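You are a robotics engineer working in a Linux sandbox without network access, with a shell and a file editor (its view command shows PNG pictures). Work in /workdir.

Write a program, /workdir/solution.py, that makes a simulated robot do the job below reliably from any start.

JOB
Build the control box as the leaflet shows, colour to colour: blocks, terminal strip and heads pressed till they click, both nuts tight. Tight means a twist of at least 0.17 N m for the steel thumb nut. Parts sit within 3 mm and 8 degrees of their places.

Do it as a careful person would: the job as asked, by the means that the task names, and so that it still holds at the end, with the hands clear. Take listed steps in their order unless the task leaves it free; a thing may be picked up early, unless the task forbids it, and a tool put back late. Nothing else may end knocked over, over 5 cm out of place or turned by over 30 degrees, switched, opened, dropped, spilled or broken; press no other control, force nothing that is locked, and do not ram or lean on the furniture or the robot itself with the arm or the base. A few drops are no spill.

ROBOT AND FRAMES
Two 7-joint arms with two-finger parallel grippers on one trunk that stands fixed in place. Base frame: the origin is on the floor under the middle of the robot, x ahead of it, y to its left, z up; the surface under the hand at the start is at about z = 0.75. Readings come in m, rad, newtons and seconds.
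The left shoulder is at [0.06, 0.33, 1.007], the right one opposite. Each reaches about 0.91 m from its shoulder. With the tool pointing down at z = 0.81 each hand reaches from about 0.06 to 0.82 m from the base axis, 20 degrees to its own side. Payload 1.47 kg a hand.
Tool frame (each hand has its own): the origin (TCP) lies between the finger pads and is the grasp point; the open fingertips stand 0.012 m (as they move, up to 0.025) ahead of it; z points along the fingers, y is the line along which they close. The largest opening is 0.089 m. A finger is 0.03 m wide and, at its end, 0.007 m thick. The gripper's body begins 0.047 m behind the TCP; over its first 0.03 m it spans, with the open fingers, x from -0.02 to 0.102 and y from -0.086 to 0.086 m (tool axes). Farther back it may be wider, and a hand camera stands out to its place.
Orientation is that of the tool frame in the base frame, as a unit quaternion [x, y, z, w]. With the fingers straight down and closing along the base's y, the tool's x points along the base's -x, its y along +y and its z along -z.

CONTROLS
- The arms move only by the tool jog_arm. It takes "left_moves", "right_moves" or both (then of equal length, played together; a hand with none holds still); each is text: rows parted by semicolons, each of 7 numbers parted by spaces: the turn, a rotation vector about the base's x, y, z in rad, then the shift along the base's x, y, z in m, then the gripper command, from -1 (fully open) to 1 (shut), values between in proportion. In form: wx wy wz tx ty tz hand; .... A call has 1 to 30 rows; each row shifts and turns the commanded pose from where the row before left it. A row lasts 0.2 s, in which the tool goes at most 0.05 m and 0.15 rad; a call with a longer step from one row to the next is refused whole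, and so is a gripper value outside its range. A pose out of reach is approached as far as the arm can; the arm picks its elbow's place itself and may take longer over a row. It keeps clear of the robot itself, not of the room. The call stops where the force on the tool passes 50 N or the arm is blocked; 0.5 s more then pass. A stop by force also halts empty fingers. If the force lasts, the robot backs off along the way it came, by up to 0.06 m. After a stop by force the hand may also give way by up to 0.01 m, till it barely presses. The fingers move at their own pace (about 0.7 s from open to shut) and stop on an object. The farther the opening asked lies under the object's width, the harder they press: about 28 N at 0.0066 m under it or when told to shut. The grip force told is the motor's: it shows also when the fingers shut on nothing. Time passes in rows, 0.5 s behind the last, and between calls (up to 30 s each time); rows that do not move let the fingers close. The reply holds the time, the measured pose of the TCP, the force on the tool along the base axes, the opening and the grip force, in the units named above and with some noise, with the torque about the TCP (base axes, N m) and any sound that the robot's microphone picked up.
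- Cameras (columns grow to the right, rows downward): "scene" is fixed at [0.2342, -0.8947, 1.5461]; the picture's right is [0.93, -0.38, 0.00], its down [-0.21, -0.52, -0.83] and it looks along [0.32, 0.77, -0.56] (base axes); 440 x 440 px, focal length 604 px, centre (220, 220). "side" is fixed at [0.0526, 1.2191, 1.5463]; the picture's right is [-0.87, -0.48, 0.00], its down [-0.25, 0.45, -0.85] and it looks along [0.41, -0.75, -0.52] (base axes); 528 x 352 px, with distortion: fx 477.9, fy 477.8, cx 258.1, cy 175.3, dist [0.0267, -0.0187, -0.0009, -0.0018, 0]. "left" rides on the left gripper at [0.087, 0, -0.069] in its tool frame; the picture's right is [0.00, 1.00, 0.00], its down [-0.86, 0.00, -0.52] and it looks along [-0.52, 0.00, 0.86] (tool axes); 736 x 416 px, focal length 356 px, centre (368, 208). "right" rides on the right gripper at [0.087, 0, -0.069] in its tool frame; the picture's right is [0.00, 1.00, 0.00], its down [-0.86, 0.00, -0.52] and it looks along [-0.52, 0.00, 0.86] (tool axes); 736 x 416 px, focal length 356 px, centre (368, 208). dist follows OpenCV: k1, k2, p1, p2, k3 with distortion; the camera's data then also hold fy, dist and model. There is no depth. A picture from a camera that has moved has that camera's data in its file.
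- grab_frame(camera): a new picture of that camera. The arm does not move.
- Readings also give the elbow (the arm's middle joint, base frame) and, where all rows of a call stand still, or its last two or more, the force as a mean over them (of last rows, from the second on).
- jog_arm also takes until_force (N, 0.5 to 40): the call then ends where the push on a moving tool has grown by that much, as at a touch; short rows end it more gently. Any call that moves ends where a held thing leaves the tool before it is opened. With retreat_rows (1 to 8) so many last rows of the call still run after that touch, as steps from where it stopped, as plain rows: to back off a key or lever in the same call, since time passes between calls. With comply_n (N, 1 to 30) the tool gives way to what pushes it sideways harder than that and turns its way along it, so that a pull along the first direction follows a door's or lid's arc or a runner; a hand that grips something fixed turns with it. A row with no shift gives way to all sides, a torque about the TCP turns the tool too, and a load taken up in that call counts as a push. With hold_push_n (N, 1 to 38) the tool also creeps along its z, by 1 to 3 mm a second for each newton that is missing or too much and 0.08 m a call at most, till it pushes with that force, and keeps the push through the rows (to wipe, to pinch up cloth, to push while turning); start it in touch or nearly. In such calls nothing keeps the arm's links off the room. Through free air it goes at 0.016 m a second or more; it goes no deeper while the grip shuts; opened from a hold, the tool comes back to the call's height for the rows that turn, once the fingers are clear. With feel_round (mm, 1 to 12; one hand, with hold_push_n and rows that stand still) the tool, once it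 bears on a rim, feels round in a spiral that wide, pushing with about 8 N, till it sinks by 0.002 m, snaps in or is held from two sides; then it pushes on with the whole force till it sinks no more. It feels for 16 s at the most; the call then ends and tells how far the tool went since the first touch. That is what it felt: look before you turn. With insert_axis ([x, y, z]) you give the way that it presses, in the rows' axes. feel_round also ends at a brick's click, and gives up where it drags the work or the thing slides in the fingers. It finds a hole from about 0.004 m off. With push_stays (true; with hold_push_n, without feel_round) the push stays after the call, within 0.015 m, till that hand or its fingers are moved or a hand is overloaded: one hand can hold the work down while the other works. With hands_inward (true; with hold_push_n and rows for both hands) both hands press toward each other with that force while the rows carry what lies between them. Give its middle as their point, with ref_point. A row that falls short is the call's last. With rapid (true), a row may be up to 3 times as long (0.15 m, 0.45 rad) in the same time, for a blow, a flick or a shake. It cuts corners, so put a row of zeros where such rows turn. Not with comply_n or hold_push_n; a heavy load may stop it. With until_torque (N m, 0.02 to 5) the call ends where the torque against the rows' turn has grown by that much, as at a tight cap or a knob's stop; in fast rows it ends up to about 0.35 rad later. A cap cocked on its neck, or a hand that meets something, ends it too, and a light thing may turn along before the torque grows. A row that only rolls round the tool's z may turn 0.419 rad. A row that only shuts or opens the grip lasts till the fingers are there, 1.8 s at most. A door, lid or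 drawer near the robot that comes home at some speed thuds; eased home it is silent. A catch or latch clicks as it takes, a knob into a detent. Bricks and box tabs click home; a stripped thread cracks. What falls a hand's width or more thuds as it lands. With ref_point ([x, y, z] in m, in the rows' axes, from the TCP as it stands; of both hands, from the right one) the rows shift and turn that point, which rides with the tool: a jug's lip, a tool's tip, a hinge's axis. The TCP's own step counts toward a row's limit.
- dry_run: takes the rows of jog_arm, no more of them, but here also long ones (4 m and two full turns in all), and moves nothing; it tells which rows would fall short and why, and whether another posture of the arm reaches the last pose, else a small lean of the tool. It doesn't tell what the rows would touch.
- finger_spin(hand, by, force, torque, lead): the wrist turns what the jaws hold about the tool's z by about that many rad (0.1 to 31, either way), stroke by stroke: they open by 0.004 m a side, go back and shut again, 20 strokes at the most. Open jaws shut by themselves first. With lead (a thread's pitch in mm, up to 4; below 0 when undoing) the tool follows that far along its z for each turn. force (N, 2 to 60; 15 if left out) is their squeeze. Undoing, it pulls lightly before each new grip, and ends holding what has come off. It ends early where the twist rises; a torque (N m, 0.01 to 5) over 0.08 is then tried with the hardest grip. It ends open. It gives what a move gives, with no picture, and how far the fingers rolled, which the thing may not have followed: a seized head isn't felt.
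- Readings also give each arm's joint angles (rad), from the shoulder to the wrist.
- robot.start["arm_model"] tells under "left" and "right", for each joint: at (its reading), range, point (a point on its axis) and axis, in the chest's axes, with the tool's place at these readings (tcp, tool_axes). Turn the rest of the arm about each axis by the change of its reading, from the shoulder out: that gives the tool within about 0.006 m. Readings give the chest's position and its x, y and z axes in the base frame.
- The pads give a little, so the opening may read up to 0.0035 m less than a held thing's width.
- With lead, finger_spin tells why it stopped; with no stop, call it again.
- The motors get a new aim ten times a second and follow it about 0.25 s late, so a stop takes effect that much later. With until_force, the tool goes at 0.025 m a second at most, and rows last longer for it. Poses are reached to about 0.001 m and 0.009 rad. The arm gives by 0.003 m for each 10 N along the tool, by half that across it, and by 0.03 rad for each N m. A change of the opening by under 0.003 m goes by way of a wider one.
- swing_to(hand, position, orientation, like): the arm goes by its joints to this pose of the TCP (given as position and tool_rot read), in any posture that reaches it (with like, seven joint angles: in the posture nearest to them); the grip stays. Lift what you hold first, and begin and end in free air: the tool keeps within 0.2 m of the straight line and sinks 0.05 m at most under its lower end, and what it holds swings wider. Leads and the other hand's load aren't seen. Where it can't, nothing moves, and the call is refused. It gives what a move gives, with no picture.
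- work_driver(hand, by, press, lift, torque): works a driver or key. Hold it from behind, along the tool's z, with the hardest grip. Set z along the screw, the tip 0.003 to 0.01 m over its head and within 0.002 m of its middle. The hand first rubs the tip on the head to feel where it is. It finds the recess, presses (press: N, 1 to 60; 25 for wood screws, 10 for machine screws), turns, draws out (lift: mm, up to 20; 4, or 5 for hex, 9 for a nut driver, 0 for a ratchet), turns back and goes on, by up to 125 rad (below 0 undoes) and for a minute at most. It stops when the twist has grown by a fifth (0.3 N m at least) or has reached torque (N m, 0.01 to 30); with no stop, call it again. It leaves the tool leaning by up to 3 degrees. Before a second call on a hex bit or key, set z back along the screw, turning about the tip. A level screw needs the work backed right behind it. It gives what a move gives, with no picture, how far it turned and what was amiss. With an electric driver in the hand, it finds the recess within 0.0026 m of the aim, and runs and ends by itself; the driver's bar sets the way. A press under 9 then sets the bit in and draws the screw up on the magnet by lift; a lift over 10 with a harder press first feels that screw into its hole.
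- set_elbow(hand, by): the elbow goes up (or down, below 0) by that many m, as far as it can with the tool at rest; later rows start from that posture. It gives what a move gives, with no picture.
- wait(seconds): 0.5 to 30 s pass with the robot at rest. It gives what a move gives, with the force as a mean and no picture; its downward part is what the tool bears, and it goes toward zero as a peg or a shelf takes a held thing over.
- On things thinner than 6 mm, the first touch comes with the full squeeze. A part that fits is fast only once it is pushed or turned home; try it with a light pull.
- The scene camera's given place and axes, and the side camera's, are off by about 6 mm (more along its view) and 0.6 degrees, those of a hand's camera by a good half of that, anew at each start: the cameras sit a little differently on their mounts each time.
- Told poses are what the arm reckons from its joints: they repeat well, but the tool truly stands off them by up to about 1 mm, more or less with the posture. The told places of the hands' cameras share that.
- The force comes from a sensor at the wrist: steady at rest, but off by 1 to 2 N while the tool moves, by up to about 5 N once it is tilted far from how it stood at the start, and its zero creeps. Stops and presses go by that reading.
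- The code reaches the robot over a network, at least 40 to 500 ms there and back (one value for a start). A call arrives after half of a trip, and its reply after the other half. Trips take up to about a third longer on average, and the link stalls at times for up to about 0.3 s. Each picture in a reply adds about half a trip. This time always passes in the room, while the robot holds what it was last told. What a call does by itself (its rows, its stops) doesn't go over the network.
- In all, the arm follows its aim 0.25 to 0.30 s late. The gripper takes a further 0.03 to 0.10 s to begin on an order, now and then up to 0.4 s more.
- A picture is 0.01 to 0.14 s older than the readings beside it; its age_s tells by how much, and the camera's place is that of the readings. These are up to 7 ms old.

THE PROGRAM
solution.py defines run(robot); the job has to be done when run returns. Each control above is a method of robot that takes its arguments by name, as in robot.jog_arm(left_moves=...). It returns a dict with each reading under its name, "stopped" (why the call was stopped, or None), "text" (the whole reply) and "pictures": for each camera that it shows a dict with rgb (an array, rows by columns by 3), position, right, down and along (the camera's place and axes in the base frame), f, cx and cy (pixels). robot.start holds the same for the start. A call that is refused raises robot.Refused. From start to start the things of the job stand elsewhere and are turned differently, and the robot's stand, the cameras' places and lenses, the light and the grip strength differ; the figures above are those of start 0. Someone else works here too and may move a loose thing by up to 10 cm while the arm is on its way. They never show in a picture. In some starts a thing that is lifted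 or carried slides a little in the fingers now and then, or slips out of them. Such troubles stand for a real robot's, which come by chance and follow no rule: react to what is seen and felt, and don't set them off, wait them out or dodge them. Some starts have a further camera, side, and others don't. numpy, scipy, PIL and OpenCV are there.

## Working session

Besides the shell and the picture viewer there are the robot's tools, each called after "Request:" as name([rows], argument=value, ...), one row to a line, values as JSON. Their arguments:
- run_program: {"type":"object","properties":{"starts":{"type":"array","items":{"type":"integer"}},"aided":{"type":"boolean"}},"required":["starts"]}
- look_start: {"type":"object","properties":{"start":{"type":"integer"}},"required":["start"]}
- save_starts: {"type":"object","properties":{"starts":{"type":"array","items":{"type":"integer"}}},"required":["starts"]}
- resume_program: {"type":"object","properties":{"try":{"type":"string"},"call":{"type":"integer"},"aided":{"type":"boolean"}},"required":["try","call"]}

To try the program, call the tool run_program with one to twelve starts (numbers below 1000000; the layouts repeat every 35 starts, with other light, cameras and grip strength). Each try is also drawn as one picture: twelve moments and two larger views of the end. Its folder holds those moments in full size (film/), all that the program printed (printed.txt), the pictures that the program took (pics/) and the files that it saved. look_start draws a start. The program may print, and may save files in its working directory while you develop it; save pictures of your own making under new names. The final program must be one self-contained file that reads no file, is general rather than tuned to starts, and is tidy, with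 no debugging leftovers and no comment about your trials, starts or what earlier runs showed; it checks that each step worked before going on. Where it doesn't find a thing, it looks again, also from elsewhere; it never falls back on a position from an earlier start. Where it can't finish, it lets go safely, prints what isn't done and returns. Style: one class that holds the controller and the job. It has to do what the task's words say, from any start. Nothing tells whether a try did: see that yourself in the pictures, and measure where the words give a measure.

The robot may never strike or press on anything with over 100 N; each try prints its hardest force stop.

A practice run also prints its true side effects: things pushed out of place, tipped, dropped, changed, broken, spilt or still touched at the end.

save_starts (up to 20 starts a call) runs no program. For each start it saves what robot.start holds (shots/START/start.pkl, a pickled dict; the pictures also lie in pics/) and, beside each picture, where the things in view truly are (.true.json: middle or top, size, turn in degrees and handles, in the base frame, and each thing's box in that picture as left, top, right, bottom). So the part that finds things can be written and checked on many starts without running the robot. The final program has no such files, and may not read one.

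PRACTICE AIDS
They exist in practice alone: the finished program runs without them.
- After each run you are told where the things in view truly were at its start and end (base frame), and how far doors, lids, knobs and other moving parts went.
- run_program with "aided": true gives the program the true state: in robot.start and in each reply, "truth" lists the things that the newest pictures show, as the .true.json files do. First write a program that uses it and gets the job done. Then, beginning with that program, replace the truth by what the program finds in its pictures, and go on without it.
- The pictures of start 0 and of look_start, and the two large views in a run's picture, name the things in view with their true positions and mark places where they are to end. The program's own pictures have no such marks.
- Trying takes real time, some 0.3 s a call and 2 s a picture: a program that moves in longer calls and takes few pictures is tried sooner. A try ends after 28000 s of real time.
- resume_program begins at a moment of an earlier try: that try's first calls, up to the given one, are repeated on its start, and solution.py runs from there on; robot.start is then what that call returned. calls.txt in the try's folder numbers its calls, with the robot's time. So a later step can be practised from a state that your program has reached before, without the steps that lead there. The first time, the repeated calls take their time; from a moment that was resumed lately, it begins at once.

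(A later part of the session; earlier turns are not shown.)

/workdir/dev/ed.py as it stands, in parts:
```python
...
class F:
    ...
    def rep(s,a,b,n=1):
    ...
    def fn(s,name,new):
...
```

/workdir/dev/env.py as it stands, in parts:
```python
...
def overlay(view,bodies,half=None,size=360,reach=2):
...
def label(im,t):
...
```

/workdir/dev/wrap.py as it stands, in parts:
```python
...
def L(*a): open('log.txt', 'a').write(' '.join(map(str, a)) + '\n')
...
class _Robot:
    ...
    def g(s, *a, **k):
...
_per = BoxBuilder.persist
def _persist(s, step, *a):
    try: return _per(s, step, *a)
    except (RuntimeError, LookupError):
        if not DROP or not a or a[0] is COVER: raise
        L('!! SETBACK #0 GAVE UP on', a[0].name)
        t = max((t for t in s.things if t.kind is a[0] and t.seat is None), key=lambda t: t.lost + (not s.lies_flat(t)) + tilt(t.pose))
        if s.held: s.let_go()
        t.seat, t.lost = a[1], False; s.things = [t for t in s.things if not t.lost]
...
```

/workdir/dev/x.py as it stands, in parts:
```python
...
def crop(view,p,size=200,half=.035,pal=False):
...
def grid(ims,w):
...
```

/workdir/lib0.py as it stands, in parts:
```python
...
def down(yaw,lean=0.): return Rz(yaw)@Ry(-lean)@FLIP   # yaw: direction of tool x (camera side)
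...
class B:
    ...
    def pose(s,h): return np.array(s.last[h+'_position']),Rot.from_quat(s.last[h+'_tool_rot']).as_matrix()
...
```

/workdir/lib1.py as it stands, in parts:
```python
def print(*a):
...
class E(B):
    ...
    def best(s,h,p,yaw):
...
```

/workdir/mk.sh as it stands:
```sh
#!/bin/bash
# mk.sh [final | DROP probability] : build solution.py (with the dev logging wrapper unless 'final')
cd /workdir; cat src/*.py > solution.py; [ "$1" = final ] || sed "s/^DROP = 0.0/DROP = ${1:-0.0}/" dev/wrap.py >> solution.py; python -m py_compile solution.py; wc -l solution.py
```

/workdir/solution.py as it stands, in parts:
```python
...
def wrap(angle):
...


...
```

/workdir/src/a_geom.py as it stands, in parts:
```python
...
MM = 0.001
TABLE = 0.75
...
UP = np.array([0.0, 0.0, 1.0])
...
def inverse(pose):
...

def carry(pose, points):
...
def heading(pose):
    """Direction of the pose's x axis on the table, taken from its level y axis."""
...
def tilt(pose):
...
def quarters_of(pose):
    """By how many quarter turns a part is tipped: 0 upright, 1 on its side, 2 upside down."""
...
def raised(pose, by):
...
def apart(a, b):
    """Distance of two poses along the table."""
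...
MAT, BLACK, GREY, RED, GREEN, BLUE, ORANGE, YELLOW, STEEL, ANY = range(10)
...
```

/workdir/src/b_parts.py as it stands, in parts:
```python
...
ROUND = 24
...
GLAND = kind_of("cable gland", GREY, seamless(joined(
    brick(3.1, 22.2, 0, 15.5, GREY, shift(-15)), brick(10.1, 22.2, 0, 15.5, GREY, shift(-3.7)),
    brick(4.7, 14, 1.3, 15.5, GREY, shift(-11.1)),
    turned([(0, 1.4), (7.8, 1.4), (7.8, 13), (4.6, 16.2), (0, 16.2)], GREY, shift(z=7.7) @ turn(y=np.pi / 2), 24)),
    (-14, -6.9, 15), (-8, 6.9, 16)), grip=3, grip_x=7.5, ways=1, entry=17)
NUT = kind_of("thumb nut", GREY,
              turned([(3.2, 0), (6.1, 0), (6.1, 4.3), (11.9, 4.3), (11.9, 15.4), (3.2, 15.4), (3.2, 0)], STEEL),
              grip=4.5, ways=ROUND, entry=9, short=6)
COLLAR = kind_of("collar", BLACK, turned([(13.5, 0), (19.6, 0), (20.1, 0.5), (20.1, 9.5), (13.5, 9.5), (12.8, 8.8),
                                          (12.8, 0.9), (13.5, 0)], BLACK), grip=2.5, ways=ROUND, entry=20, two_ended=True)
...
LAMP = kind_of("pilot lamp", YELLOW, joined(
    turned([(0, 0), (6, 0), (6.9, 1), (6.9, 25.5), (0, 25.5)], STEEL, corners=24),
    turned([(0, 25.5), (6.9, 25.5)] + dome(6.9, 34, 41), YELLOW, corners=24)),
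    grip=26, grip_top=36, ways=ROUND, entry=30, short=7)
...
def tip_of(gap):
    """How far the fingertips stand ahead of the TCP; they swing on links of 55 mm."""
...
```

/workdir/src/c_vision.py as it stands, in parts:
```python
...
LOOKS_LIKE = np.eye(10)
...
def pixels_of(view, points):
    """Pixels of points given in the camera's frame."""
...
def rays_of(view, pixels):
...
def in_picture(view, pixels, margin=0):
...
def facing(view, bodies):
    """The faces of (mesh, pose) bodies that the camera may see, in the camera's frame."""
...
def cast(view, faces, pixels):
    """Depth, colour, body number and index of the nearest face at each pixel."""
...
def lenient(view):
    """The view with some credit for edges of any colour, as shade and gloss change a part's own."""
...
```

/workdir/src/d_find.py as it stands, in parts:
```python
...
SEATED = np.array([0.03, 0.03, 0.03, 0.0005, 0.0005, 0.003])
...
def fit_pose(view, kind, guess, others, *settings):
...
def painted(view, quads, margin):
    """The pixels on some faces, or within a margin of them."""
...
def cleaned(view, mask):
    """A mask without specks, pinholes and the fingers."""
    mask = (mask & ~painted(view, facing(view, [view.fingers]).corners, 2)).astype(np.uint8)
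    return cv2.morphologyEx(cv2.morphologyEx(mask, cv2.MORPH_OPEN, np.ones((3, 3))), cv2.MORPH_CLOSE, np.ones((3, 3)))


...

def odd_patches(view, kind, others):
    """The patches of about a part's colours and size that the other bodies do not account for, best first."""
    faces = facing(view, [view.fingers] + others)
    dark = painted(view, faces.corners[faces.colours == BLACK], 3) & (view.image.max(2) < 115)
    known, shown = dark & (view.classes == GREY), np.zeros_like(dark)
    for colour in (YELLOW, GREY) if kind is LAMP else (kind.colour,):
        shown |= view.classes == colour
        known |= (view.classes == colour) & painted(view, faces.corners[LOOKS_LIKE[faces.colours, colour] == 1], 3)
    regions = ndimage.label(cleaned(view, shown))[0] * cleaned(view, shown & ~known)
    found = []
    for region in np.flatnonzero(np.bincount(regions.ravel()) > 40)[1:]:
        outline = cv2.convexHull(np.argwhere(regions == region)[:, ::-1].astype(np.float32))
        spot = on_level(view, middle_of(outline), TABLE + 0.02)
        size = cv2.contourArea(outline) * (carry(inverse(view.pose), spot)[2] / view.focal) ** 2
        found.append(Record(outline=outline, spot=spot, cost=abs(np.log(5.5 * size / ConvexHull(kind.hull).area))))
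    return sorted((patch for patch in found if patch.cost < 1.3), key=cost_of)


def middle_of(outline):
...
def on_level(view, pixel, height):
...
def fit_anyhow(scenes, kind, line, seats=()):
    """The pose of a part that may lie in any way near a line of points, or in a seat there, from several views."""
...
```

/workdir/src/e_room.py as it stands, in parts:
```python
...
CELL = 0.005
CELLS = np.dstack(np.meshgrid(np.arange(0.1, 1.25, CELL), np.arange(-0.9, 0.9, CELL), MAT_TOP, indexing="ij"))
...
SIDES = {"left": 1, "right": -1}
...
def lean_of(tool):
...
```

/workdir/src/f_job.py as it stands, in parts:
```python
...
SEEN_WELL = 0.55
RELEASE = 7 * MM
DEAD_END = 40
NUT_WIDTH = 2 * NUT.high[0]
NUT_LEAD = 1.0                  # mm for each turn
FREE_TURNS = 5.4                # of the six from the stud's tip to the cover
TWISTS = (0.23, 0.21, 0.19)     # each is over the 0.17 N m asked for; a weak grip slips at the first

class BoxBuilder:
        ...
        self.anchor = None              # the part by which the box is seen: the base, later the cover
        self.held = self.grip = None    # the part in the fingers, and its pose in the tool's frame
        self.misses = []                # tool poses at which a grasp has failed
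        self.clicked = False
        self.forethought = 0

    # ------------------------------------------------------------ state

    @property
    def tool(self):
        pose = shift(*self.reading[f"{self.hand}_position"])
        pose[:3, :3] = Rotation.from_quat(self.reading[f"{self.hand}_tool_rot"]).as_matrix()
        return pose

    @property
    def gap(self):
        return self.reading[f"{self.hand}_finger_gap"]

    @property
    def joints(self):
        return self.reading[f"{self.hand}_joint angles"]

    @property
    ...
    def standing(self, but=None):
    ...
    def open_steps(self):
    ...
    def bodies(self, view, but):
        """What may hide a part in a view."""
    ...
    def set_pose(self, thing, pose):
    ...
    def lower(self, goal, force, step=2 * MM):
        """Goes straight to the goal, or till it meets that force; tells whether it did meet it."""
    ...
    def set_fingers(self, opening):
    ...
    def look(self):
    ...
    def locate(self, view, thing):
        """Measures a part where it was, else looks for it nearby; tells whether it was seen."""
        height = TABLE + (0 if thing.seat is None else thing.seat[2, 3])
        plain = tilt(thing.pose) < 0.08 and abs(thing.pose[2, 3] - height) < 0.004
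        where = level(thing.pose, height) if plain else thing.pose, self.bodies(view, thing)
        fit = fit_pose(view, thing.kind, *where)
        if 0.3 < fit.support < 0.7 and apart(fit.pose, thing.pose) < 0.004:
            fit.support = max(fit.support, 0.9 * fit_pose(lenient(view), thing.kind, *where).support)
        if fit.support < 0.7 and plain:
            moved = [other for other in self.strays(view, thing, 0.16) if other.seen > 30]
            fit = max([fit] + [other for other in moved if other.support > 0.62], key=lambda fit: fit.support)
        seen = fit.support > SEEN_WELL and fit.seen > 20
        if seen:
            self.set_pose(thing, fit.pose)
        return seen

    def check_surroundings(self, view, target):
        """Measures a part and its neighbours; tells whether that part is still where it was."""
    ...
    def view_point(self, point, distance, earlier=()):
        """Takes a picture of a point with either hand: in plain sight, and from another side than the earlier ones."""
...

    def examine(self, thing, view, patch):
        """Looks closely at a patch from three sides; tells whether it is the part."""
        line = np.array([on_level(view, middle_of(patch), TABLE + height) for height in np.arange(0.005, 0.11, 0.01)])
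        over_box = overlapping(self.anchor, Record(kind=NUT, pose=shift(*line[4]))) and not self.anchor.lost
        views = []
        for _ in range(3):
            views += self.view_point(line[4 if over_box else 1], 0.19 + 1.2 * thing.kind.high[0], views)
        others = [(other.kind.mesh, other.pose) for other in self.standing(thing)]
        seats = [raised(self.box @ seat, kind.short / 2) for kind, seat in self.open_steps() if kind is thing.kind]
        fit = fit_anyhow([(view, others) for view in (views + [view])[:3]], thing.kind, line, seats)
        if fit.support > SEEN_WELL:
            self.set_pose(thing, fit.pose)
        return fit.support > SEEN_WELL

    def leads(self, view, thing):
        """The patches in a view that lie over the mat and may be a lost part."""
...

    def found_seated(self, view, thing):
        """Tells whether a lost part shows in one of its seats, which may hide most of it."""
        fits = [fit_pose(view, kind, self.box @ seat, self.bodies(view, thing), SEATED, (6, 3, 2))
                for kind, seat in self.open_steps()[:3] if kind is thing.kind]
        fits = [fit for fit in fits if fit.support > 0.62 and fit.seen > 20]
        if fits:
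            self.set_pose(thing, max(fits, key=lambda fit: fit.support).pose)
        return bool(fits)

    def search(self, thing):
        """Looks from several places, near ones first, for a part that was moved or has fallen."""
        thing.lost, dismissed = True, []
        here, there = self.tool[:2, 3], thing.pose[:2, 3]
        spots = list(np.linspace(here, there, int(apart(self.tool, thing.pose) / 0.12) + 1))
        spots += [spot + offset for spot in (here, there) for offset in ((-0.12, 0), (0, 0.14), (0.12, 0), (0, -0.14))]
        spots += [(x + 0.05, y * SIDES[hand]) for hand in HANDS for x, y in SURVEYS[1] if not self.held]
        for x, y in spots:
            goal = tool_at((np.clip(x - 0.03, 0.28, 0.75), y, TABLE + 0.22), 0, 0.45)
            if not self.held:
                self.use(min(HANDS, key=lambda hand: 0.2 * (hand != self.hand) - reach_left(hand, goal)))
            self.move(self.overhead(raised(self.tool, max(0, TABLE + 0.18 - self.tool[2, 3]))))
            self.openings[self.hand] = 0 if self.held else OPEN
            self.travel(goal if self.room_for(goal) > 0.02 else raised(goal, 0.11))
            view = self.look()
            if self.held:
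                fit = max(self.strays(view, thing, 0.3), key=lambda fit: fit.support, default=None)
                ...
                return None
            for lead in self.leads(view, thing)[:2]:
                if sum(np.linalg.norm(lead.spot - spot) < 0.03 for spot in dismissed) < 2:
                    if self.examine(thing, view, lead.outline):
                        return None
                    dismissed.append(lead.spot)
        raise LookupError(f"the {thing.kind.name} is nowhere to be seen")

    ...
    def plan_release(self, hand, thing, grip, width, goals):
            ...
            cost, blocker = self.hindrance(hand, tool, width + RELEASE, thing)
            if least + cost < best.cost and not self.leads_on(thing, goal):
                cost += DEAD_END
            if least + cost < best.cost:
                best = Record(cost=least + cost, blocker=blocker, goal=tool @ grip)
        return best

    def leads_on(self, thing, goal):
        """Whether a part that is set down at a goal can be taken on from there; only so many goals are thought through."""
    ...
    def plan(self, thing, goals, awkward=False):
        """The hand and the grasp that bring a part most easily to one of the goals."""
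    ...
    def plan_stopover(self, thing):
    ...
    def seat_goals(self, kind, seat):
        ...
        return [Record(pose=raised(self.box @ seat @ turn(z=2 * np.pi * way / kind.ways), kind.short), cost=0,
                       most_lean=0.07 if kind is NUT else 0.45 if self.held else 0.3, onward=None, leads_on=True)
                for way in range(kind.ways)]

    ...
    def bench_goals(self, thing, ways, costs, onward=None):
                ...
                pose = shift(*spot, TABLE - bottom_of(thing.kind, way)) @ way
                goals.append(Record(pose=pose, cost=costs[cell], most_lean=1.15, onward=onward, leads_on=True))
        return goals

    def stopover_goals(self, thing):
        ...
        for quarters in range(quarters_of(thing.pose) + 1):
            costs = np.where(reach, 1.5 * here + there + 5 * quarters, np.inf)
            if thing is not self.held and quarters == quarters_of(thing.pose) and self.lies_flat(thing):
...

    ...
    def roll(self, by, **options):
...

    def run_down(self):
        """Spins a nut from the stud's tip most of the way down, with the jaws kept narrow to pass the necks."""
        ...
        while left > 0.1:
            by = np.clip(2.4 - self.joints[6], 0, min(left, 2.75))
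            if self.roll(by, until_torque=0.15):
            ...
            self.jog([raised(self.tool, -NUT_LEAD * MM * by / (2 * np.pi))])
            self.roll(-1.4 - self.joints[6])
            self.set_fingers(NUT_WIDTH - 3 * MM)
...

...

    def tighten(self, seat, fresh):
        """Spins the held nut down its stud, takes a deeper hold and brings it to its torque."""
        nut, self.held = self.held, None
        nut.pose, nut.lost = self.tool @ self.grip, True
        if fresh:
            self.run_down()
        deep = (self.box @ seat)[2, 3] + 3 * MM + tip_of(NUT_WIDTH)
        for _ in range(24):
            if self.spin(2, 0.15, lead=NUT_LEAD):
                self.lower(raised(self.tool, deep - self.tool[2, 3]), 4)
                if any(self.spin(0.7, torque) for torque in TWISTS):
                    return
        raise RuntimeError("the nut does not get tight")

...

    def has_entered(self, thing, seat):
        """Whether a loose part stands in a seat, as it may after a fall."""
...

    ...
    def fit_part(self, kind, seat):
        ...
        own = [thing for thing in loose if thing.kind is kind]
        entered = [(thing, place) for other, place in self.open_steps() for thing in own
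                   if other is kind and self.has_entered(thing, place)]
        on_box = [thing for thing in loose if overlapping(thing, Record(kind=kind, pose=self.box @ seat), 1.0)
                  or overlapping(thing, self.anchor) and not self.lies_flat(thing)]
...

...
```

```bash
cd /workdir && export OMP_NUM_THREADS=1 OPENBLAS_NUM_THREADS=1; cp -r src /tmp/src_029; cat > /tmp/e.py <<'E'
exec(open('/workdir/dev/ed.py').read())
with F('src/f_job.py') as f:
    f.rep("DEAD_END = 40\n", "QUARTER, DEAD_END = 5, 40        # the costs of a quarter turn still to be made, and of having no way on\n")
    f.rep("""            if least + cost < best.cost and not self.leads_on(thing, goal):
                cost += DEAD_END
""","""            if least + cost < best.cost:
                cost += self.cost_onward(thing, goal)
""")
    f.fn('leads_on','''
    def cost_onward(self, thing, goal):
        """How much harder than usual it is to take a part on from a goal; only so many goals are thought through."""
        quarters = quarters_of(goal.pose)
        if goal.onward is not None and self.forethought > 0:
            self.forethought -= 1
            pose, thing.pose = thing.pose, goal.pose
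            cost = min(self.plan(thing, goal.onward).cost, DEAD_END)
            goal.extra = max(cost + 1 - QUARTER * quarters, 0) if quarters or cost == DEAD_END else 0
            thing.pose, goal.onward = pose, None
        return goal.extra if goal.onward is None else QUARTER * (quarters > 0)
''')
    f.rep("onward=None, leads_on=True)","onward=None, extra=0)")
    f.rep("onward=onward, leads_on=True)","onward=onward, extra=0)")
    f.rep("there + 5 * quarters","there + QUARTER * quarters")
    f.rep('''    @property
    def box(self):''','''    @property
    def wound(self):
        """The wrist's last joint, counted in the sense in which a nut goes down."""
        return -SIDES[self.hand] * self.joints[6]

    @property
    def box(self):''')
    f.rep("np.clip(2.4 - self.joints[6], 0, min(left, 2.75))","np.clip(2.4 - self.wound, 0, min(left, 2.75))")
    f.rep("self.roll(-1.4 - self.joints[6])","self.roll(-1.4 - self.wound)")
with F('src/d_find.py') as f:
    f.fn('odd_patches','''
def colours_expected(view, bodies):
    """The colour that the nearest of the bodies would show at each pixel."""
    faces, (height, width) = facing(view, bodies), view.classes.shape
    rows = [cast(view, faces, row)[1:3] for row in np.mgrid[0.5:width:2, 0.5:height:2].T]
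    colours = np.uint8([np.where(owner < 0, MAT, colour) for colour, owner in rows])
    return cv2.resize(colours, (width, height), interpolation=cv2.INTER_NEAREST)


def odd_patches(view, kind, others):
    """The patches of about a part's colours and size that the other bodies do not account for, best first."""
    expected = colours_expected(view, [view.fingers] + others)
    dark = grown(expected == BLACK, 3) & (view.image.max(2) < 115)
    known, shown = dark & (view.classes == GREY), np.zeros_like(dark)
    for colour in (YELLOW, GREY) if kind is LAMP else (kind.colour,):
        shown |= view.classes == colour
        known |= (view.classes == colour) & grown(LOOKS_LIKE[expected, colour] == 1, 3)
    regions = ndimage.label(cleaned(view, shown))[0] * cleaned(view, shown & ~known)
    found = []
    for region in np.flatnonzero(np.bincount(regions.ravel()) > 40)[1:]:
        outline = cv2.convexHull(np.argwhere(regions == region)[:, ::-1].astype(np.float32))
        spot = on_level(view, middle_of(outline), TABLE + 0.02)
        size = cv2.contourArea(outline) * (carry(inverse(view.pose), spot)[2] / view.focal) ** 2
        found.append(Record(outline=outline, spot=spot, cost=abs(np.log(5.5 * size / ConvexHull(kind.hull).area))))
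    return sorted((patch for patch in found if patch.cost < 1.3), key=cost_of)
''')
    f.fn('painted','''
def grown(mask, margin):
    return cv2.dilate(mask.astype(np.uint8), np.ones((2 * margin + 1,) * 2)) > 0
''')
    f.rep('''    mask = (mask & ~painted(view, facing(view, [view.fingers]).corners, 2)).astype(np.uint8)
''','''    fingers = np.zeros_like(view.classes)
    for corners in facing(view, [view.fingers]).corners:
        cv2.fillConvexPoly(fingers, corners.round().astype(np.int32), 1)
    mask = (mask & ~grown(fingers, 2)).astype(np.uint8)
''')
E
python /tmp/e.py; grep -n "painted" src/*.py; cat dev/x2.py dev/x3.py
cat > /tmp/c.py <<'E'
exec(open('/workdir/dev/x.py').read())
ims=[]
for run,ns in (('029_start47',(677,690,694,711)),('029_start49',(588,600,604,630))):
    for n in ns:
        b,view,v=look(run,n);th=[t for t in b.things if t.lost][0]
        b.check_surroundings(view,None)
        t=time.time();L=b.leads(view,th);print(run,v['n'],time.time()-t,[(l.spot.round(3),round(l.cost,2)) for l in L])
        im=view.image.clip(0,255).astype(np.uint8).copy()
        for i,l in enumerate(L): cv2.polylines(im,[l.outline.astype(int)],True,(255,0,255) if i==0 else (0,255,255),1)
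        ims.append(cv2.resize(im,None,fx=.75,fy=.75))
grid(ims,2)
E
python /tmp/c.py
```

```text
exec(open('/workdir/dev/x.py').read())
C={38:[92,116,150,250,382,399],42:[85,144,167,287,348,396,466,514,566,600,634,689,720,798,974,1043,1226,1259,1365,1399,1433,1454,1509],45:[85,191,312,361,432,506,555,585,617,694,746,851,1403,1775,1975,1996,2037,2144],55:[85,202,255,300,352,404]}
L=[(s,n) for s in C for n in C[s]]+[(42,1174),(45,1604),(38,420),(38,595),(55,242),(45,1111)]
part=int(sys.argv[1]);out={}
for s,n in L[part::2]:
    S,kind,line,t=scene(f'022_start{s}',n);t0=time.time();r=fit_anyhow(S,kind,line)
    out[s,n]=(kind.name,t,getattr(r,'pose',np.eye(4)),r.support,time.time()-t0)
pickle.dump(out,open(f'/tmp/x{part}.pkl','wb'))
exec(open('/workdir/dev/env.py').read())
D={};[D.update(pickle.load(open(f'/tmp/x{i}.pkl','rb'))) for i in (0,1)]
LAB={(42,1226):0,(42,1043):90,(42,1365):90,(42,1399):0,(42,1433):90,(42,1454):90,(42,1509):90,(45,1975):90,(45,1996):90,(45,2037):0,(45,2144):0,(42,1259):90}
def right(k,pose):
    name,t=D[k][:2];kind=KN[name];tt=t['tilt'] if t else LAB.get(k);d=np.degrees(tilt(pose))
    if tt is None: return None
    ok=abs(d-tt)<10 or name in('collar','plunger') and abs(180-d-tt)<10
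    return bool(ok and (not t or np.linalg.norm(carry(pose,(0,0,kind.high[2]/2))-t['centre'])<.0035))
for k in sorted(D):
    name,t,pose,sup,dt=D[k];ok=right(k,pose)
    if not ok or sup<.62: print(k,name,ok,'%.2f t%d'%(sup,np.degrees(tilt(pose))),t and t['tilt'])
print(len(D),'time',np.mean([d[4] for d in D.values()]),max(d[4] for d in D.values()))
029_start47 677 0.18274235725402832 [(array([ 0.394, -0.013,  0.77 ]), np.float64(0.43))]
029_start47 690 0.21999716758728027 [(array([ 0.573, -0.147,  0.77 ]), np.float64(0.93)), (array([ 0.661, -0.001,  0.77 ]), np.float64(1.13))]
029_start47 694 0.1961507797241211 [(array([ 0.599, -0.157,  0.77 ]), np.float64(0.14)), (array([ 0.584, -0.008,  0.77 ]), np.float64(1.07)), (array([ 0.584, -0.06 ,  0.77 ]), np.float64(1.29))]
029_start47 711 0.18612003326416016 [(array([ 0.575, -0.034,  0.77 ]), np.float64(0.27)), (array([ 0.812, -0.603,  0.77 ]), np.float64(0.86)), (array([0.572, 0.004, 0.77 ]), np.float64(1.09))]
029_start49 588 0.191328763961792 [(array([0.579, 0.144, 0.77 ]), np.float64(0.96))]
029_start49 600 0.18848609924316406 [(array([0.578, 0.105, 0.77 ]), np.float64(1.1))]
029_start49 604 0.20209932327270508 [(array([0.556, 0.143, 0.77 ]), np.float64(1.02)), (array([0.561, 0.101, 0.77 ]), np.float64(1.04)), (array([0.603, 0.194, 0.77 ]), np.float64(1.11))]
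029_start49 632 0.17474746704101562 []
```

View /tmp/a.png

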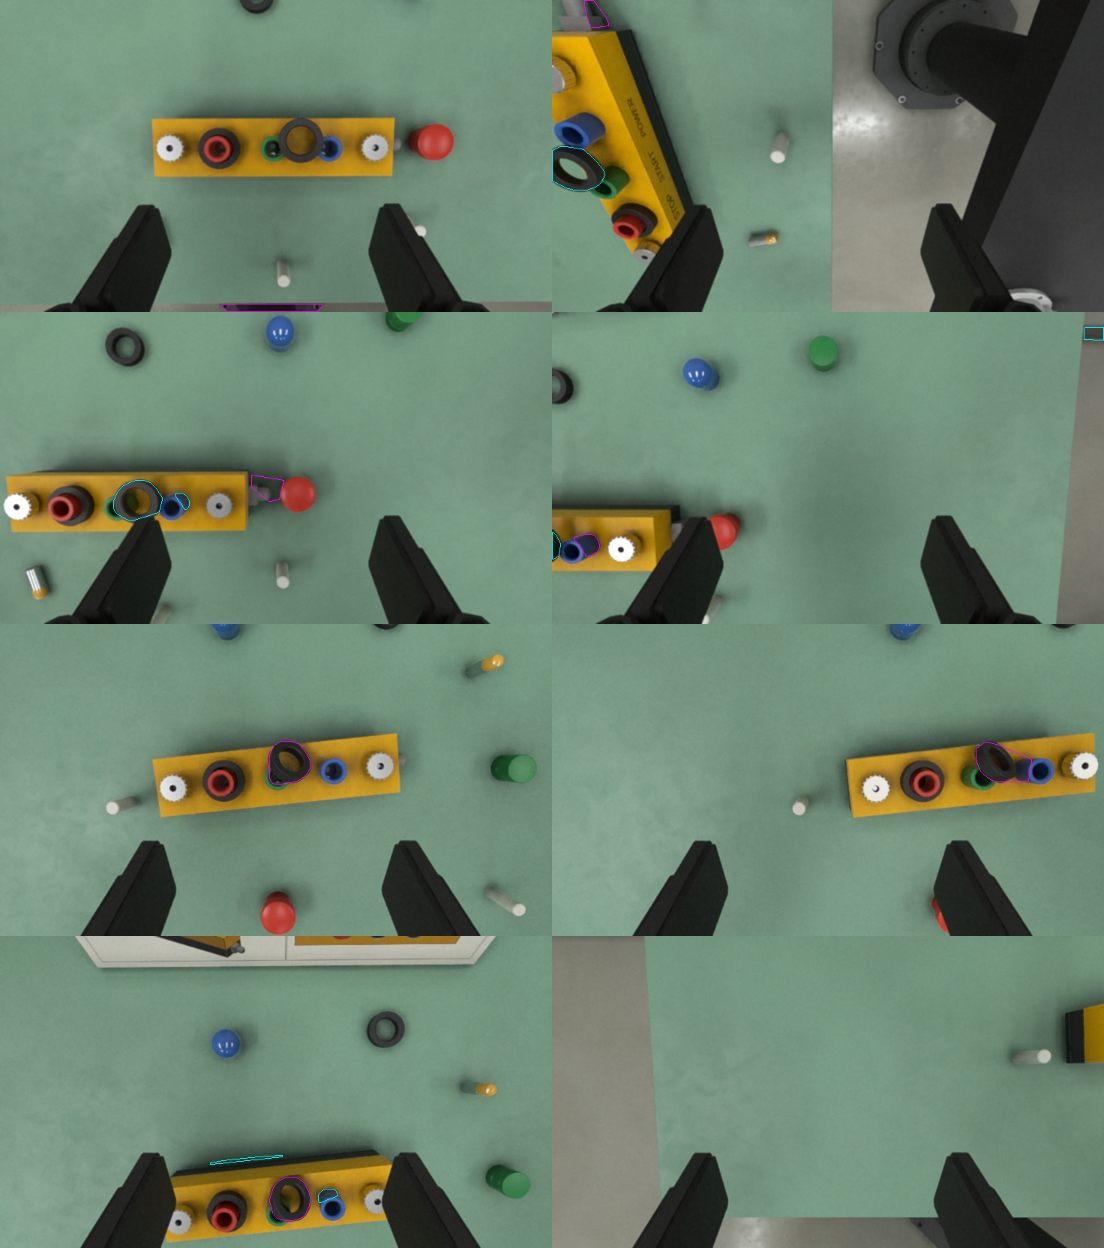

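```bash
cd /workdir && export OMP_NUM_THREADS=1 OPENBLAS_NUM_THREADS=1; cat > /tmp/e.py <<'E'
exec(open('/workdir/dev/ed.py').read())
with F('src/d_find.py') as f:
    f.rep('''        spot = on_level(view, middle_of(outline), TABLE + 0.02)
        size = cv2.contourArea(outline) * (carry(inverse(view.pose), spot)[2] / view.focal) ** 2
        found.append(Record(outline=outline, spot=spot, cost=abs(np.log(5.5 * size / ConvexHull(kind.hull).area))))
''','''        middle = middle_of(outline)[None]
        behind = cast(view, facing(view, others), middle)[0][0]
        depth = min(behind - 0.015, carry(inverse(view.pose), on_level(view, middle[0], TABLE + 0.02))[2])
        size = 5.5 * cv2.contourArea(outline) * (depth / view.focal) ** 2 / ConvexHull(kind.hull).area
        found.append(Record(outline=outline, spot=carry(view.pose, rays_of(view, middle)[0] * depth),
                            cost=abs(np.log(size)) + 0.4 * (not in_picture(view, outline, 1).all())))
''')
with F('src/f_job.py') as f:
    f.fn('examine','''
    def examine(self, thing, view, patch):
        """Looks closely at a patch from three sides; tells whether it is the part."""
        line = np.array([on_level(view, middle_of(patch.outline), TABLE + height) for height in np.arange(0.005, 0.11, 0.01)])
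        views = []
        for _ in range(3):
            views += self.view_point(patch.spot, 0.19 + 1.2 * thing.kind.high[0], views)
        others = [(other.kind.mesh, other.pose) for other in self.standing(thing)]
        seats = [raised(self.box @ seat, kind.short / 2) for kind, seat in self.open_steps() if kind is thing.kind]
        fit = fit_anyhow([(view, others) for view in (views + [view])[:3]], thing.kind, line, seats)
        if fit.support > SEEN_WELL:
            self.set_pose(thing, fit.pose)
        return fit.support > SEEN_WELL
''')
    f.rep('''            for lead in self.leads(view, thing)[:2]:
                if sum(np.linalg.norm(lead.spot - spot) < 0.03 for spot in dismissed) < 2:
                    if self.examine(thing, view, lead.outline):
                        return None
                    dismissed.append(lead.spot)
''','''            for lead in self.leads(view, thing, dismissed)[:2]:
                if self.examine(thing, view, lead):
                    return None
                dismissed.append(lead.spot)
''')
    f.fn('leads','''
    def leads(self, view, thing, dismissed):
        """The patches in a view that may be a lost part: over the mat, and not yet examined twice in vain."""
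        others, on_mat = [(other.kind.mesh, other.pose) for other in self.standing(thing)], CELLS[self.mat]
        return [patch for patch in odd_patches(view, thing.kind, others)
                if abs(on_mat - patch.spot)[:, :2].max(1).min() < CELL
                and sum(np.linalg.norm(patch.spot - spot) < 0.02 for spot in dismissed) < 2]
''')
E
python /tmp/e.py; sed -i 's/b.leads(view,th)/b.leads(view,th,[])/' /tmp/c.py; python /tmp/c.py; grep -n "def apart" -A4 src/a_geom.py;  grep -n "def quarters_of" -A6 src/*.py
cat > /tmp/d.py <<'E'
exec(open('/workdir/dev/x.py').read())
for run,sets,p in (('029_start47',((677,690,694),(694,698,702),(702,707,711)),(0.596,-0.04,.829)),('029_start49',((588,592,596),(596,600,604)),(0.582,0.145,.821))):
  for ns in sets:
    S=[]
    for n in ns:
        b,view,v=look(run,n);S.append((view,[(o.kind.mesh,o.pose) for o in b.standing()]))
    px=pixels_of(view,carry(inverse(view.pose),np.array(p)));line=np.array([on_level(view,px,TABLE+h) for h in np.arange(.005,.11,.01)])
    r=fit_anyhow(S,COLLAR,line);print(run,ns,r.support,r.support and (carry(r.pose,(0,0,.00475))-p,np.degrees(tilt(r.pose))))
    if r.support>.5:
        th=[t for t in b.things if t.lost][0];b.set_pose(th,r.pose);t=time.time();P=b.plan_stopover(th);print('  plan',P.cost,P.blocker,time.time()-t,P.cost<99 and (lean_of(th.pose@P.hold),P.width))
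E
python /tmp/d.py
```

```text
029_start47 677 0.2669963836669922 [(array([ 0.394, -0.013,  0.77 ]), np.float64(0.83)), (array([ 0.594, -0.04 ,  0.819]), np.float64(0.95))]
029_start47 690 0.31175875663757324 []
029_start47 694 0.16548871994018555 [(array([ 0.599, -0.157,  0.77 ]), np.float64(0.14)), (array([ 0.595, -0.034,  0.82 ]), np.float64(0.7))]
029_start47 711 0.1404416561126709 [(array([ 0.599, -0.091,  0.831]), np.float64(0.72)), (array([ 0.812, -0.603,  0.77 ]), np.float64(1.26))]
029_start49 588 0.13794350624084473 [(array([0.58 , 0.147, 0.819]), np.float64(0.6))]
029_start49 600 0.13264822959899902 [(array([0.58 , 0.137, 0.819]), np.float64(0.74))]
029_start49 604 0.15544700622558594 [(array([0.58 , 0.146, 0.818]), np.float64(0.67)), (array([0.603, 0.194, 0.77 ]), np.float64(1.11))]
029_start49 632 0.13228678703308105 []
83:def apart(a, b):
84-    """Distance of two poses along the table."""
85-    return np.hypot(a[0, 3] - b[0, 3], a[1, 3] - b[1, 3])
86-
87-
src/a_geom.py:65:def quarters_of(pose):
src/a_geom.py-66-    """By how many quarter turns a part is tipped: 0 upright, 1 on its side, 2 upside down."""
src/a_geom.py-67-    return round(tilt(pose) / (np.pi / 2))
src/a_geom.py-68-
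src/a_geom.py-69-
src/a_geom.py-70-def level(pose, height):
src/a_geom.py-71-    return shift(pose[0, 3], pose[1, 3], height) @ turn(z=heading(pose))
029_start47 (677, 690, 694) 0.8277126456269805 (array([ 0.0001,  0.0001, -0.0001]), np.float64(1.261846272988273))
  plan 0.4361779423097197 None 2.737257957458496 (np.float64(0.0), np.float64(0.04020000000000001))
029_start47 (694, 698, 702) 0.797184777120904 (array([-0.0003,  0.0009, -0.001 ]), np.float64(0.45261818795937897))
  plan 0.41620678663652 None 1.873396873474121 (np.float64(0.0), np.float64(0.04020000000000001))
029_start47 (702, 707, 711) 0.8124276049543803 (array([-0.0002,  0.0007, -0.0012]), np.float64(0.4007322049716956))
  plan 0.4214018352635133 None 3.4577720165252686 (np.float64(0.0), np.float64(0.04020000000000001))
029_start49 (588, 592, 596) 0.8595134305707499 (array([ 0.0002,  0.0005, -0.0005]), np.float64(42.27916123135668))
  plan 3.683090190904454 None 18.125439167022705 (np.float64(0.5200000000000005), np.float64(0.04020000000000001))
029_start49 (596, 600, 604) 0.8786998296504475 (array([0.0003, 0.0006, 0.0002]), np.float64(41.80469185849789))
  plan 3.424415897513981 None 18.335079431533813 (np.float64(0.52), np.float64(0.04020000000000001))
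```

```bash
cd /workdir && ls -d runs/020* runs/019*; d=$(ls -d runs/020* | head -1); sed -n '/def tighten/,/def fasten\|def confirm/p' $d/solution.py | head -50; grep -v "jog_a" $d/log.txt | cut -c1-170 | tail -90
```

```text
runs/019_start5
runs/020_start5grep: runs/020_start5/log.txt: No such file or directory
```

```bash
cd /workdir && ls runs/020_start5 | head; tail -60 runs/020_start5/solution.py; cut -c1-260 runs/020_start5/printed.txt | head -70
```

```text
calls.txt
film
film.png
printed.txt
solution.py
import numpy as np
def run(robot):
    r=robot.wait(seconds=.5)
    h=min(('left','right'),key=lambda h:r[h+'_position'][2])
    p=np.array(r[h+'_position'])
    def yaw(r):
        n=min([t for t in r['truth'] if 'nut' in t['name']],key=lambda t:np.linalg.norm(t['centre']-p))
        c=[t for t in r['truth'] if 'cover' in t['name']][0]
        return (n['yaw']-c['yaw'])%360
    def show(tag,r): print(tag,r[h+'_position'][2],yaw(r),(r['stopped'] or '')[:100],r.get('fingers rolled',''),r.get('strokes',''),r.get('heard',''));return r
    robot.jog_arm(**{h+'_moves':'0 0 0 0 0 %f 0.2;0 0 0 0 0 0 0.2'%(0.8317-p[2])})
    r=show('spin',robot.finger_spin(hand=h,by=1.5,force=15))
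    print([t for t in r['truth'] if 'nut' in t['name']])
    d=r[h+'_joint angles'][6]
    robot.jog_arm(**{h+'_moves':';'.join(['0 0 %f 0 0 0 0.2'%((1-d)/10)]*10)})
    robot.jog_arm(**{h+'_moves':'0 0 0 0 0 0 1;0 0 0 0 0 0 1'})
    o=[]
    for i in range(90):
        r=robot.jog_arm(**{h+'_moves':'0 0 -0.015 0 0 0 1'});o.append('%d:%d'%(yaw(r),r[h+'_torque'][2]*100))
    print(*o)
    o=[]
    for i in range(50):
        r=robot.jog_arm(**{h+'_moves':'0 0 0.02 0 0 0 1'});o.append('%d:%d'%(yaw(r),r[h+'_torque'][2]*100))
    print(*o)
spin 0.8311 238.0  1.501 2 
[{'name': 'steel thumb nut', 'centre': [0.474, -0.087, 0.757], 'size': [0.024, 0.024, 0.015], 'yaw': -47.0, 'tilt': 0, 'foot_top_z': [0.75, 0.765]}, {'name': 'steel thumb nut', 'centre': [0.467, 0.004, 0.811], 'size': [0.024, 0.024, 0.015], 'yaw': -31.0, 'tilt
238:3 236:2 236:3 235:3 234:4 233:4 232:4 231:3 231:3 230:5 229:5 228:3 227:6 227:8 226:7 225:5 224:3 223:7 223:6 223:8 223:4 223:8 223:4 222:4 222:2 222:3 222:2 222:3 222:5 222:0 222:7 221:7 221:6 220:9 220:11 219:9 218:11 218:-5 217:0 217:11 216:10 216:14 21
205:-17 205:-11 205:-15 206:-22 206:-19 207:-20 209:-17 209:-19 211:-18 212:-16 213:-16 214:-18 215:-13 216:-9 218:-11 219:-7 220:-9 221:-8 222:-11 223:-6 225:-4 226:-5 227:-5 228:-2 229:-4 230:-7 231:-5 233:-6 234:-4 235:-1 236:-4 237:-6 239:-4 240:1 241:0 24
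```

```bash
cd /workdir && export OMP_NUM_THREADS=1 OPENBLAS_NUM_THREADS=1; cat > /tmp/e.py <<'E'
exec(open('/workdir/dev/ed.py').read())
with F('src/d_find.py') as f:
    f.rep("size = 5.5 *","size = 4.5 *"); f.rep("patch.cost < 1.3","patch.cost < 1.5")
with F('src/f_job.py') as f:
    f.rep('''NUT_LEAD = 1.0                  # mm for each turn
FREE_TURNS = 5.4                # of the six from the stud's tip to the cover
''','''NUT_LEAD = MM / (2 * np.pi)     # for each radian
SPIN = 0.8                      # a stroke that keeps wide open jaws clear of the necks
''')
    f.fn('run_down','''
    def turn_back(self, height, wound):
        """Opens the jaws just enough to clear both the nut and the necks, and sets them for the next stroke."""
        self.set_fingers(NUT_WIDTH + RELEASE)
        self.lower(raised(self.tool, height - self.tool[2, 3]), 4)
        self.roll(wound - self.wound)

    def run_down(self, depth):
        """Spins the nut between the fingers down its stud by that much, or till it resists."""
        left, goal = depth / NUT_LEAD, self.tool[2, 3] - depth
        while left > 0.1:
            by = np.clip(2.2 - self.wound, 0, min(left, 2.75))
            if self.roll(by, until_torque=0.15):
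                return
            left -= by
            self.turn_back(goal + left * NUT_LEAD, -1.4)
            self.set_fingers(NUT_WIDTH - 3 * MM)
            if not -2 * MM < self.gap - NUT_WIDTH < 3 * MM:
                raise RuntimeError("the fingers lost the nut")
''')
    f.fn('spin','''
    def spin(self, seat, torque):
        """Turns the nut on in a deep hold across the box; tells whether the twist rose to that torque."""
        across = self.wound + heading(self.tool) - heading(self.box) - SPIN / 2
        self.turn_back((self.box @ seat)[2, 3] + 3 * MM + tip_of(NUT_WIDTH), (across + 2) % np.pi - 2)
        self.reading = self.robot.finger_spin(hand=self.hand, by=SPIN, force=15, torque=torque)
        self.openings[self.hand] = NUT_WIDTH + 0.012
        if abs(self.gap - self.openings[self.hand]) > 0.008:
            raise RuntimeError("the fingers lost the nut")
        return "torque asked" in (self.reading["stopped"] or "")
''')
    f.fn('tighten','''
    def tighten(self, seat, fresh):
        """Spins the held nut most of the way down its stud, and then brings it to its torque."""
        nut, self.held = self.held, None
        nut.pose, nut.lost = self.tool @ self.grip, True
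        height = NUT.short if fresh else min(NUT.short, (nut.pose - self.box @ seat)[2, 3])
        self.run_down(height - 0.4 * MM)
        for _ in range(40):
            if self.spin(seat, 0.15) and any(self.spin(seat, torque) for torque in TWISTS):
                return
        raise RuntimeError("the nut does not get tight")
''')
    f.fn('found_seated','''
    def found_seated(self, view, thing):
        """Tells whether a loose part shows in one of its seats, which may hide most of it."""
        fits = [fit_pose(view, kind, raised(self.box @ seat, height), self.bodies(view, thing), SEATED, (6, 3, 2))
                for kind, seat in self.open_steps()[:3] if kind is thing.kind for height in (0, 3 * MM, 6 * MM)]
        fits = [fit for fit in fits if fit.support > 0.62 and fit.seen > 20]
        if fits:
            self.set_pose(thing, max(fits, key=lambda fit: fit.support).pose)
        return bool(fits)
''')
    f.fn('has_entered','''
    def seats_entered(self, thing):
        """The seat in which a loose part stands, as it may after a fall; most often there is none."""
        def entered(offset):
            return (apart(offset, np.eye(4)) < 3.5 * MM and -0.01 < offset[2, 3] < highest and tilt(offset) < 0.15
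                    and (thing.kind.ways == ROUND or np.cos(thing.kind.ways * heading(offset)) > 0.9))

        highest = thing.kind.entry - MM if thing.kind.clicks or thing.kind is NUT else 3 * MM
        return [seat for kind, seat in self.open_steps() if kind is thing.kind and entered(inverse(self.box @ seat) @ thing.pose)]
''')
    f.rep('''        entered = [(thing, place) for other, place in self.open_steps() for thing in own
                   if other is kind and self.has_entered(thing, place)]
''','''        entered = [(thing, place) for thing in own for place in self.seats_entered(thing)]
''')
    f.rep('''        height = TABLE + (0 if thing.seat is None else thing.seat[2, 3])
        plain =''','''        if self.seats_entered(thing) and self.found_seated(view, thing):
            return True
        height = TABLE + (0 if thing.seat is None else thing.seat[2, 3])
        plain =''')
E
python /tmp/e.py; grep -n "has_entered\|FREE_TURNS" src/*.py
cat > /tmp/d.py <<'E'
exec(open('/workdir/dev/x.py').read())
import re
for d in sorted(glob.glob('/workdir/runs/029_*')):
    run=d.split('/')[-1];L=open(d+'/log.txt').read().split('\n');out=[]
    for i,l in enumerate(L):
        if l.startswith('  search'):
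            n=next(int(re.search(r'#(\d+)',m)[1]) for m in L[i:] if ' look' in m)
            if run.endswith('67') and 470<n<600: continue
            b,view,v=look(run,n);th=[t for t in b.things if t.lost][0]
            if b.held: continue
            b.locate(view,b.anchor)
            fits=[fit_pose(view,k,raised(b.box@s,h),b.bodies(view,th),SEATED,(6,3,2)) for k,s in b.open_steps()[:3] if k is th.kind for h in (0,.003,.006)]
            if fits: f=max(fits,key=lambda f:f.support);out.append('%s%d:%.2f%s'%(th.kind.name[-5:],n,f.support,'' if f.support<.62 else ' z%.4f'%f.pose[2,3]))
    print(run,*[o for o in out if float(o.split(':')[1][:4])>.3])
b,view,v=look('029_start67',448);th=[t for t in b.things if t.kind is NUT and t.seat is None][0];print(b.locate(view,th),th.pose[:3,3])
b,view,v=look('029_start63',561);th=[t for t in b.things if t.kind is GLAND][0];t=time.time();P=b.plan_stopover(th);print(P.cost,lean_of(th.pose@P.hold),P.blocker,time.time()-t)
E
python /tmp/d.py
```

```text
029_start47 block106:0.36 block137:0.36  lens1417:0.32
029_start49 block119:0.35 block178:0.43 strip289:0.37 b nut423:0.91 z0.8064
029_start53 block126:0.34 block159:0.36
029_start63 block75:0.31 block98:0.41 block124:0.40 block149:0.37 block174:0.34 block199:0.38 block224:0.38 block249:0.39 block274:0.36 block413:0.35
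029_start65 block125:0.37 ollar584:0.95 z0.8013 ollar604:0.95 z0.8010
029_start67 b nut444:0.92 z0.8048 b nut452:0.90 z0.8059 b nut460:0.92 z0.8059 b nut468:0.92 z0.8071 ollar634:0.94 z0.8011
False [ 0.5594 -0.0215  0.8048]
5.3567661682617445 0.5199999999999996 None 31.104254007339478
```

```bash
cd /workdir && export OMP_NUM_THREADS=1 OPENBLAS_NUM_THREADS=1; cat > /tmp/d.py <<'E'
exec(open('/workdir/dev/x.py').read())
ims=[]
for n in (448,456):
  b,view,v=look('029_start67',n);th=[t for t in b.things if t.kind is NUT and t.seat is None][0]
  for h in (0,.003,.006):
    s=b.open_steps()[0][1]
    f=fit_pose(view,NUT,raised(b.box@s,h),b.bodies(view,th),SEATED,(6,3,2));g=fit_pose(lenient(view),NUT,raised(b.box@s,h),b.bodies(view,th),SEATED,(6,3,2));print(f.support,f.pose[:3,3],g.support,g.pose[:3,3])
    ims.append(overlay(view,[(NUT.mesh,f.pose)],size=300))
  ims.append(crop(view,f.pose[:3,3]+UP*.008,300,.02,True))
grid(ims,4)
E
python /tmp/d.py
```

```text
0.2039652638900215 [ 0.5594 -0.0219  0.8081] 0.4524254742215824 [ 0.5594 -0.0219  0.8077]
0.4915073006798461 [ 0.5594 -0.0218  0.8091] 0.8148997751331633 [ 0.5595 -0.0218  0.8091]
0.48241331843783747 [ 0.5594 -0.0218  0.8091] 0.8153222445870636 [ 0.5595 -0.0219  0.8092]
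0.24445810895361794 [ 0.5594 -0.022   0.8085] 0.459278723959466 [ 0.5594 -0.022   0.8083]
0.4503914376943255 [ 0.5593 -0.0218  0.8092] 0.7696962168843514 [ 0.5594 -0.0219  0.8093]
0.45640066413802766 [ 0.5593 -0.0219  0.8093] 0.7626909019121632 [ 0.5594 -0.022   0.8093]
```

View /tmp/a.png

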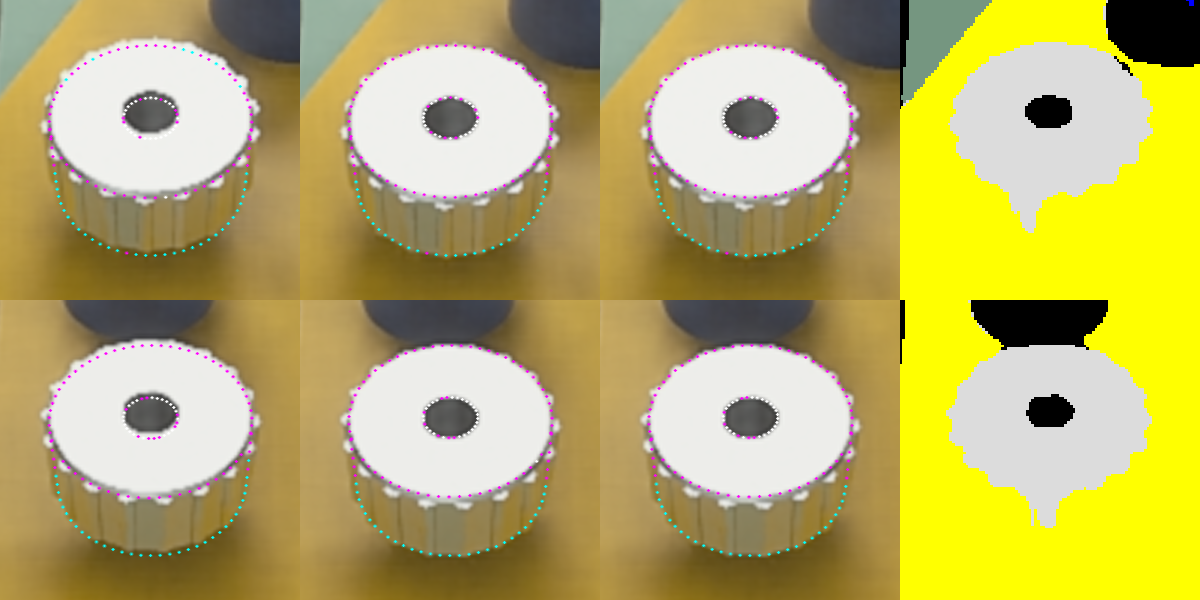

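```bash
cd /workdir && cat > /tmp/e.py <<'E'
exec(open('/workdir/dev/ed.py').read())
with F('src/f_job.py') as f:
    f.rep("if self.seats_entered(thing) and self.found_seated(view, thing):","if self.seats_entered(thing) and self.found_seated(lenient(view), thing):")
with F('dev/wrap.py') as f:
    f.rep('''def _persist(s, step, *a):
''','''STOP = 99
def _persist(s, step, *a):
    global STOP
    STOP -= bool(a)
    if STOP < 0: raise LookupError('dev stop')
''')
E
python /tmp/e.py; cat dev/resume.py; ./mk.sh; python dev/resume.py 029_start67 353; sed -i 's/^STOP = 99/STOP = 1/' solution.py
```

```text
# resume.py RUN N : patch the dev solution.py so that it goes on from look N of RUN (then resume_program call=N)
import sys,pickle,glob
run,n=sys.argv[1],int(sys.argv[2])
n=min(k for k in (int(f[-13:-9]) for f in glob.glob(f'/workdir/runs/{run}/v*_look.pkl')) if k>=n)
d=pickle.load(open(f'/workdir/runs/{run}/v{n:04d}_look.pkl','rb'))['state']
import zlib,base64
s=open('/workdir/solution.py').read().replace('RESUME = None','import zlib,base64\nRESUME = (%d, zlib.decompress(base64.b64decode(%r)))'%(n,base64.b64encode(zlib.compress(pickle.dumps(d)))))
open('/workdir/solution.py','w').write(s);print('call',n)
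1903 solution.py
call 353
```

Request:
resume_program(try="029_start67", call=353, aided=true)

```text
start 67: the program ran to its end; ended at 985 s after 27 calls; force stops 0; side effects: none; picture: runs/030_start67/film.png
truly, at the start (base frame, m): control box base middle [0.561, 0.068, 0.781], turned -87.0 degrees; cable gland middle [0.6, 0.38, 0.758], turned 105.0 degrees; control box cover middle [0.687, 0.353, 0.775], turned 103.0 degrees; button collar middle [0.477, -0.204, 0.755], turned 86.0 degrees; plunger middle [0.694, 0.067, 0.77], turned -142.0 degrees; button collar middle [0.622, -0.409, 0.755], turned -161.0 degrees; plunger middle [0.563, -0.36, 0.77], turned 147.0 degrees; button collar middle [0.644, -0.113, 0.755], turned -72.0 degrees; pilot lamp middle [0.482, -0.404, 0.77], turned 101.0 degrees; contact block middle [0.463, -0.019, 0.768], turned 116.0 degrees; contact block middle [0.59, 0.282, 0.768], turned -108.0 degrees; contact block middle [0.474, 0.069, 0.768], turned 119.0 degrees; terminal strip middle [0.503, 0.286, 0.766], turned -11.0 degrees; steel thumb nut middle [0.517, -0.136, 0.757], turned -134.0 degrees; steel thumb nut middle [0.588, -0.106, 0.757], turned 84.0 degrees; stop mushroom middle [0.644, 0.089, 0.767], turned -169.0 degrees
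truly, at the end (base frame, m): control box base middle [0.561, 0.07, 0.781], turned -86.0 degrees; cable gland middle [0.57, -0.059, 0.765], turned -86.0 degrees; control box cover middle [0.561, 0.069, 0.799], turned -86.0 degrees; button collar middle [0.477, -0.204, 0.755], turned 86.0 degrees; plunger middle [0.694, 0.067, 0.77], turned -142.0 degrees; button collar middle [0.622, -0.409, 0.755], turned -161.0 degrees; plunger middle [0.563, -0.36, 0.77], turned 147.0 degrees; button collar middle [0.644, -0.113, 0.755], turned -72.0 degrees; pilot lamp middle [0.482, -0.404, 0.77], turned 101.0 degrees; contact block middle [0.557, 0.122, 0.776], turned 94.0 degrees; contact block middle [0.561, 0.07, 0.776], turned -86.0 degrees; contact block middle [0.564, 0.018, 0.776], turned 94.0 degrees; terminal strip middle [0.563, 0.044, 0.774], turned -86.0 degrees; steel thumb nut middle [0.554, 0.167, 0.811], turned -167.0 degrees; steel thumb nut middle [0.588, -0.106, 0.757], turned 84.0 degrees; stop mushroom middle [0.644, 0.089, 0.767], turned -169.0 degrees
Stopped, as dev stop. Not done: thumb nut, collar, collar, collar, plunger, plunger, pilot lamp, mushroom head, start head, lamp lens.
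```

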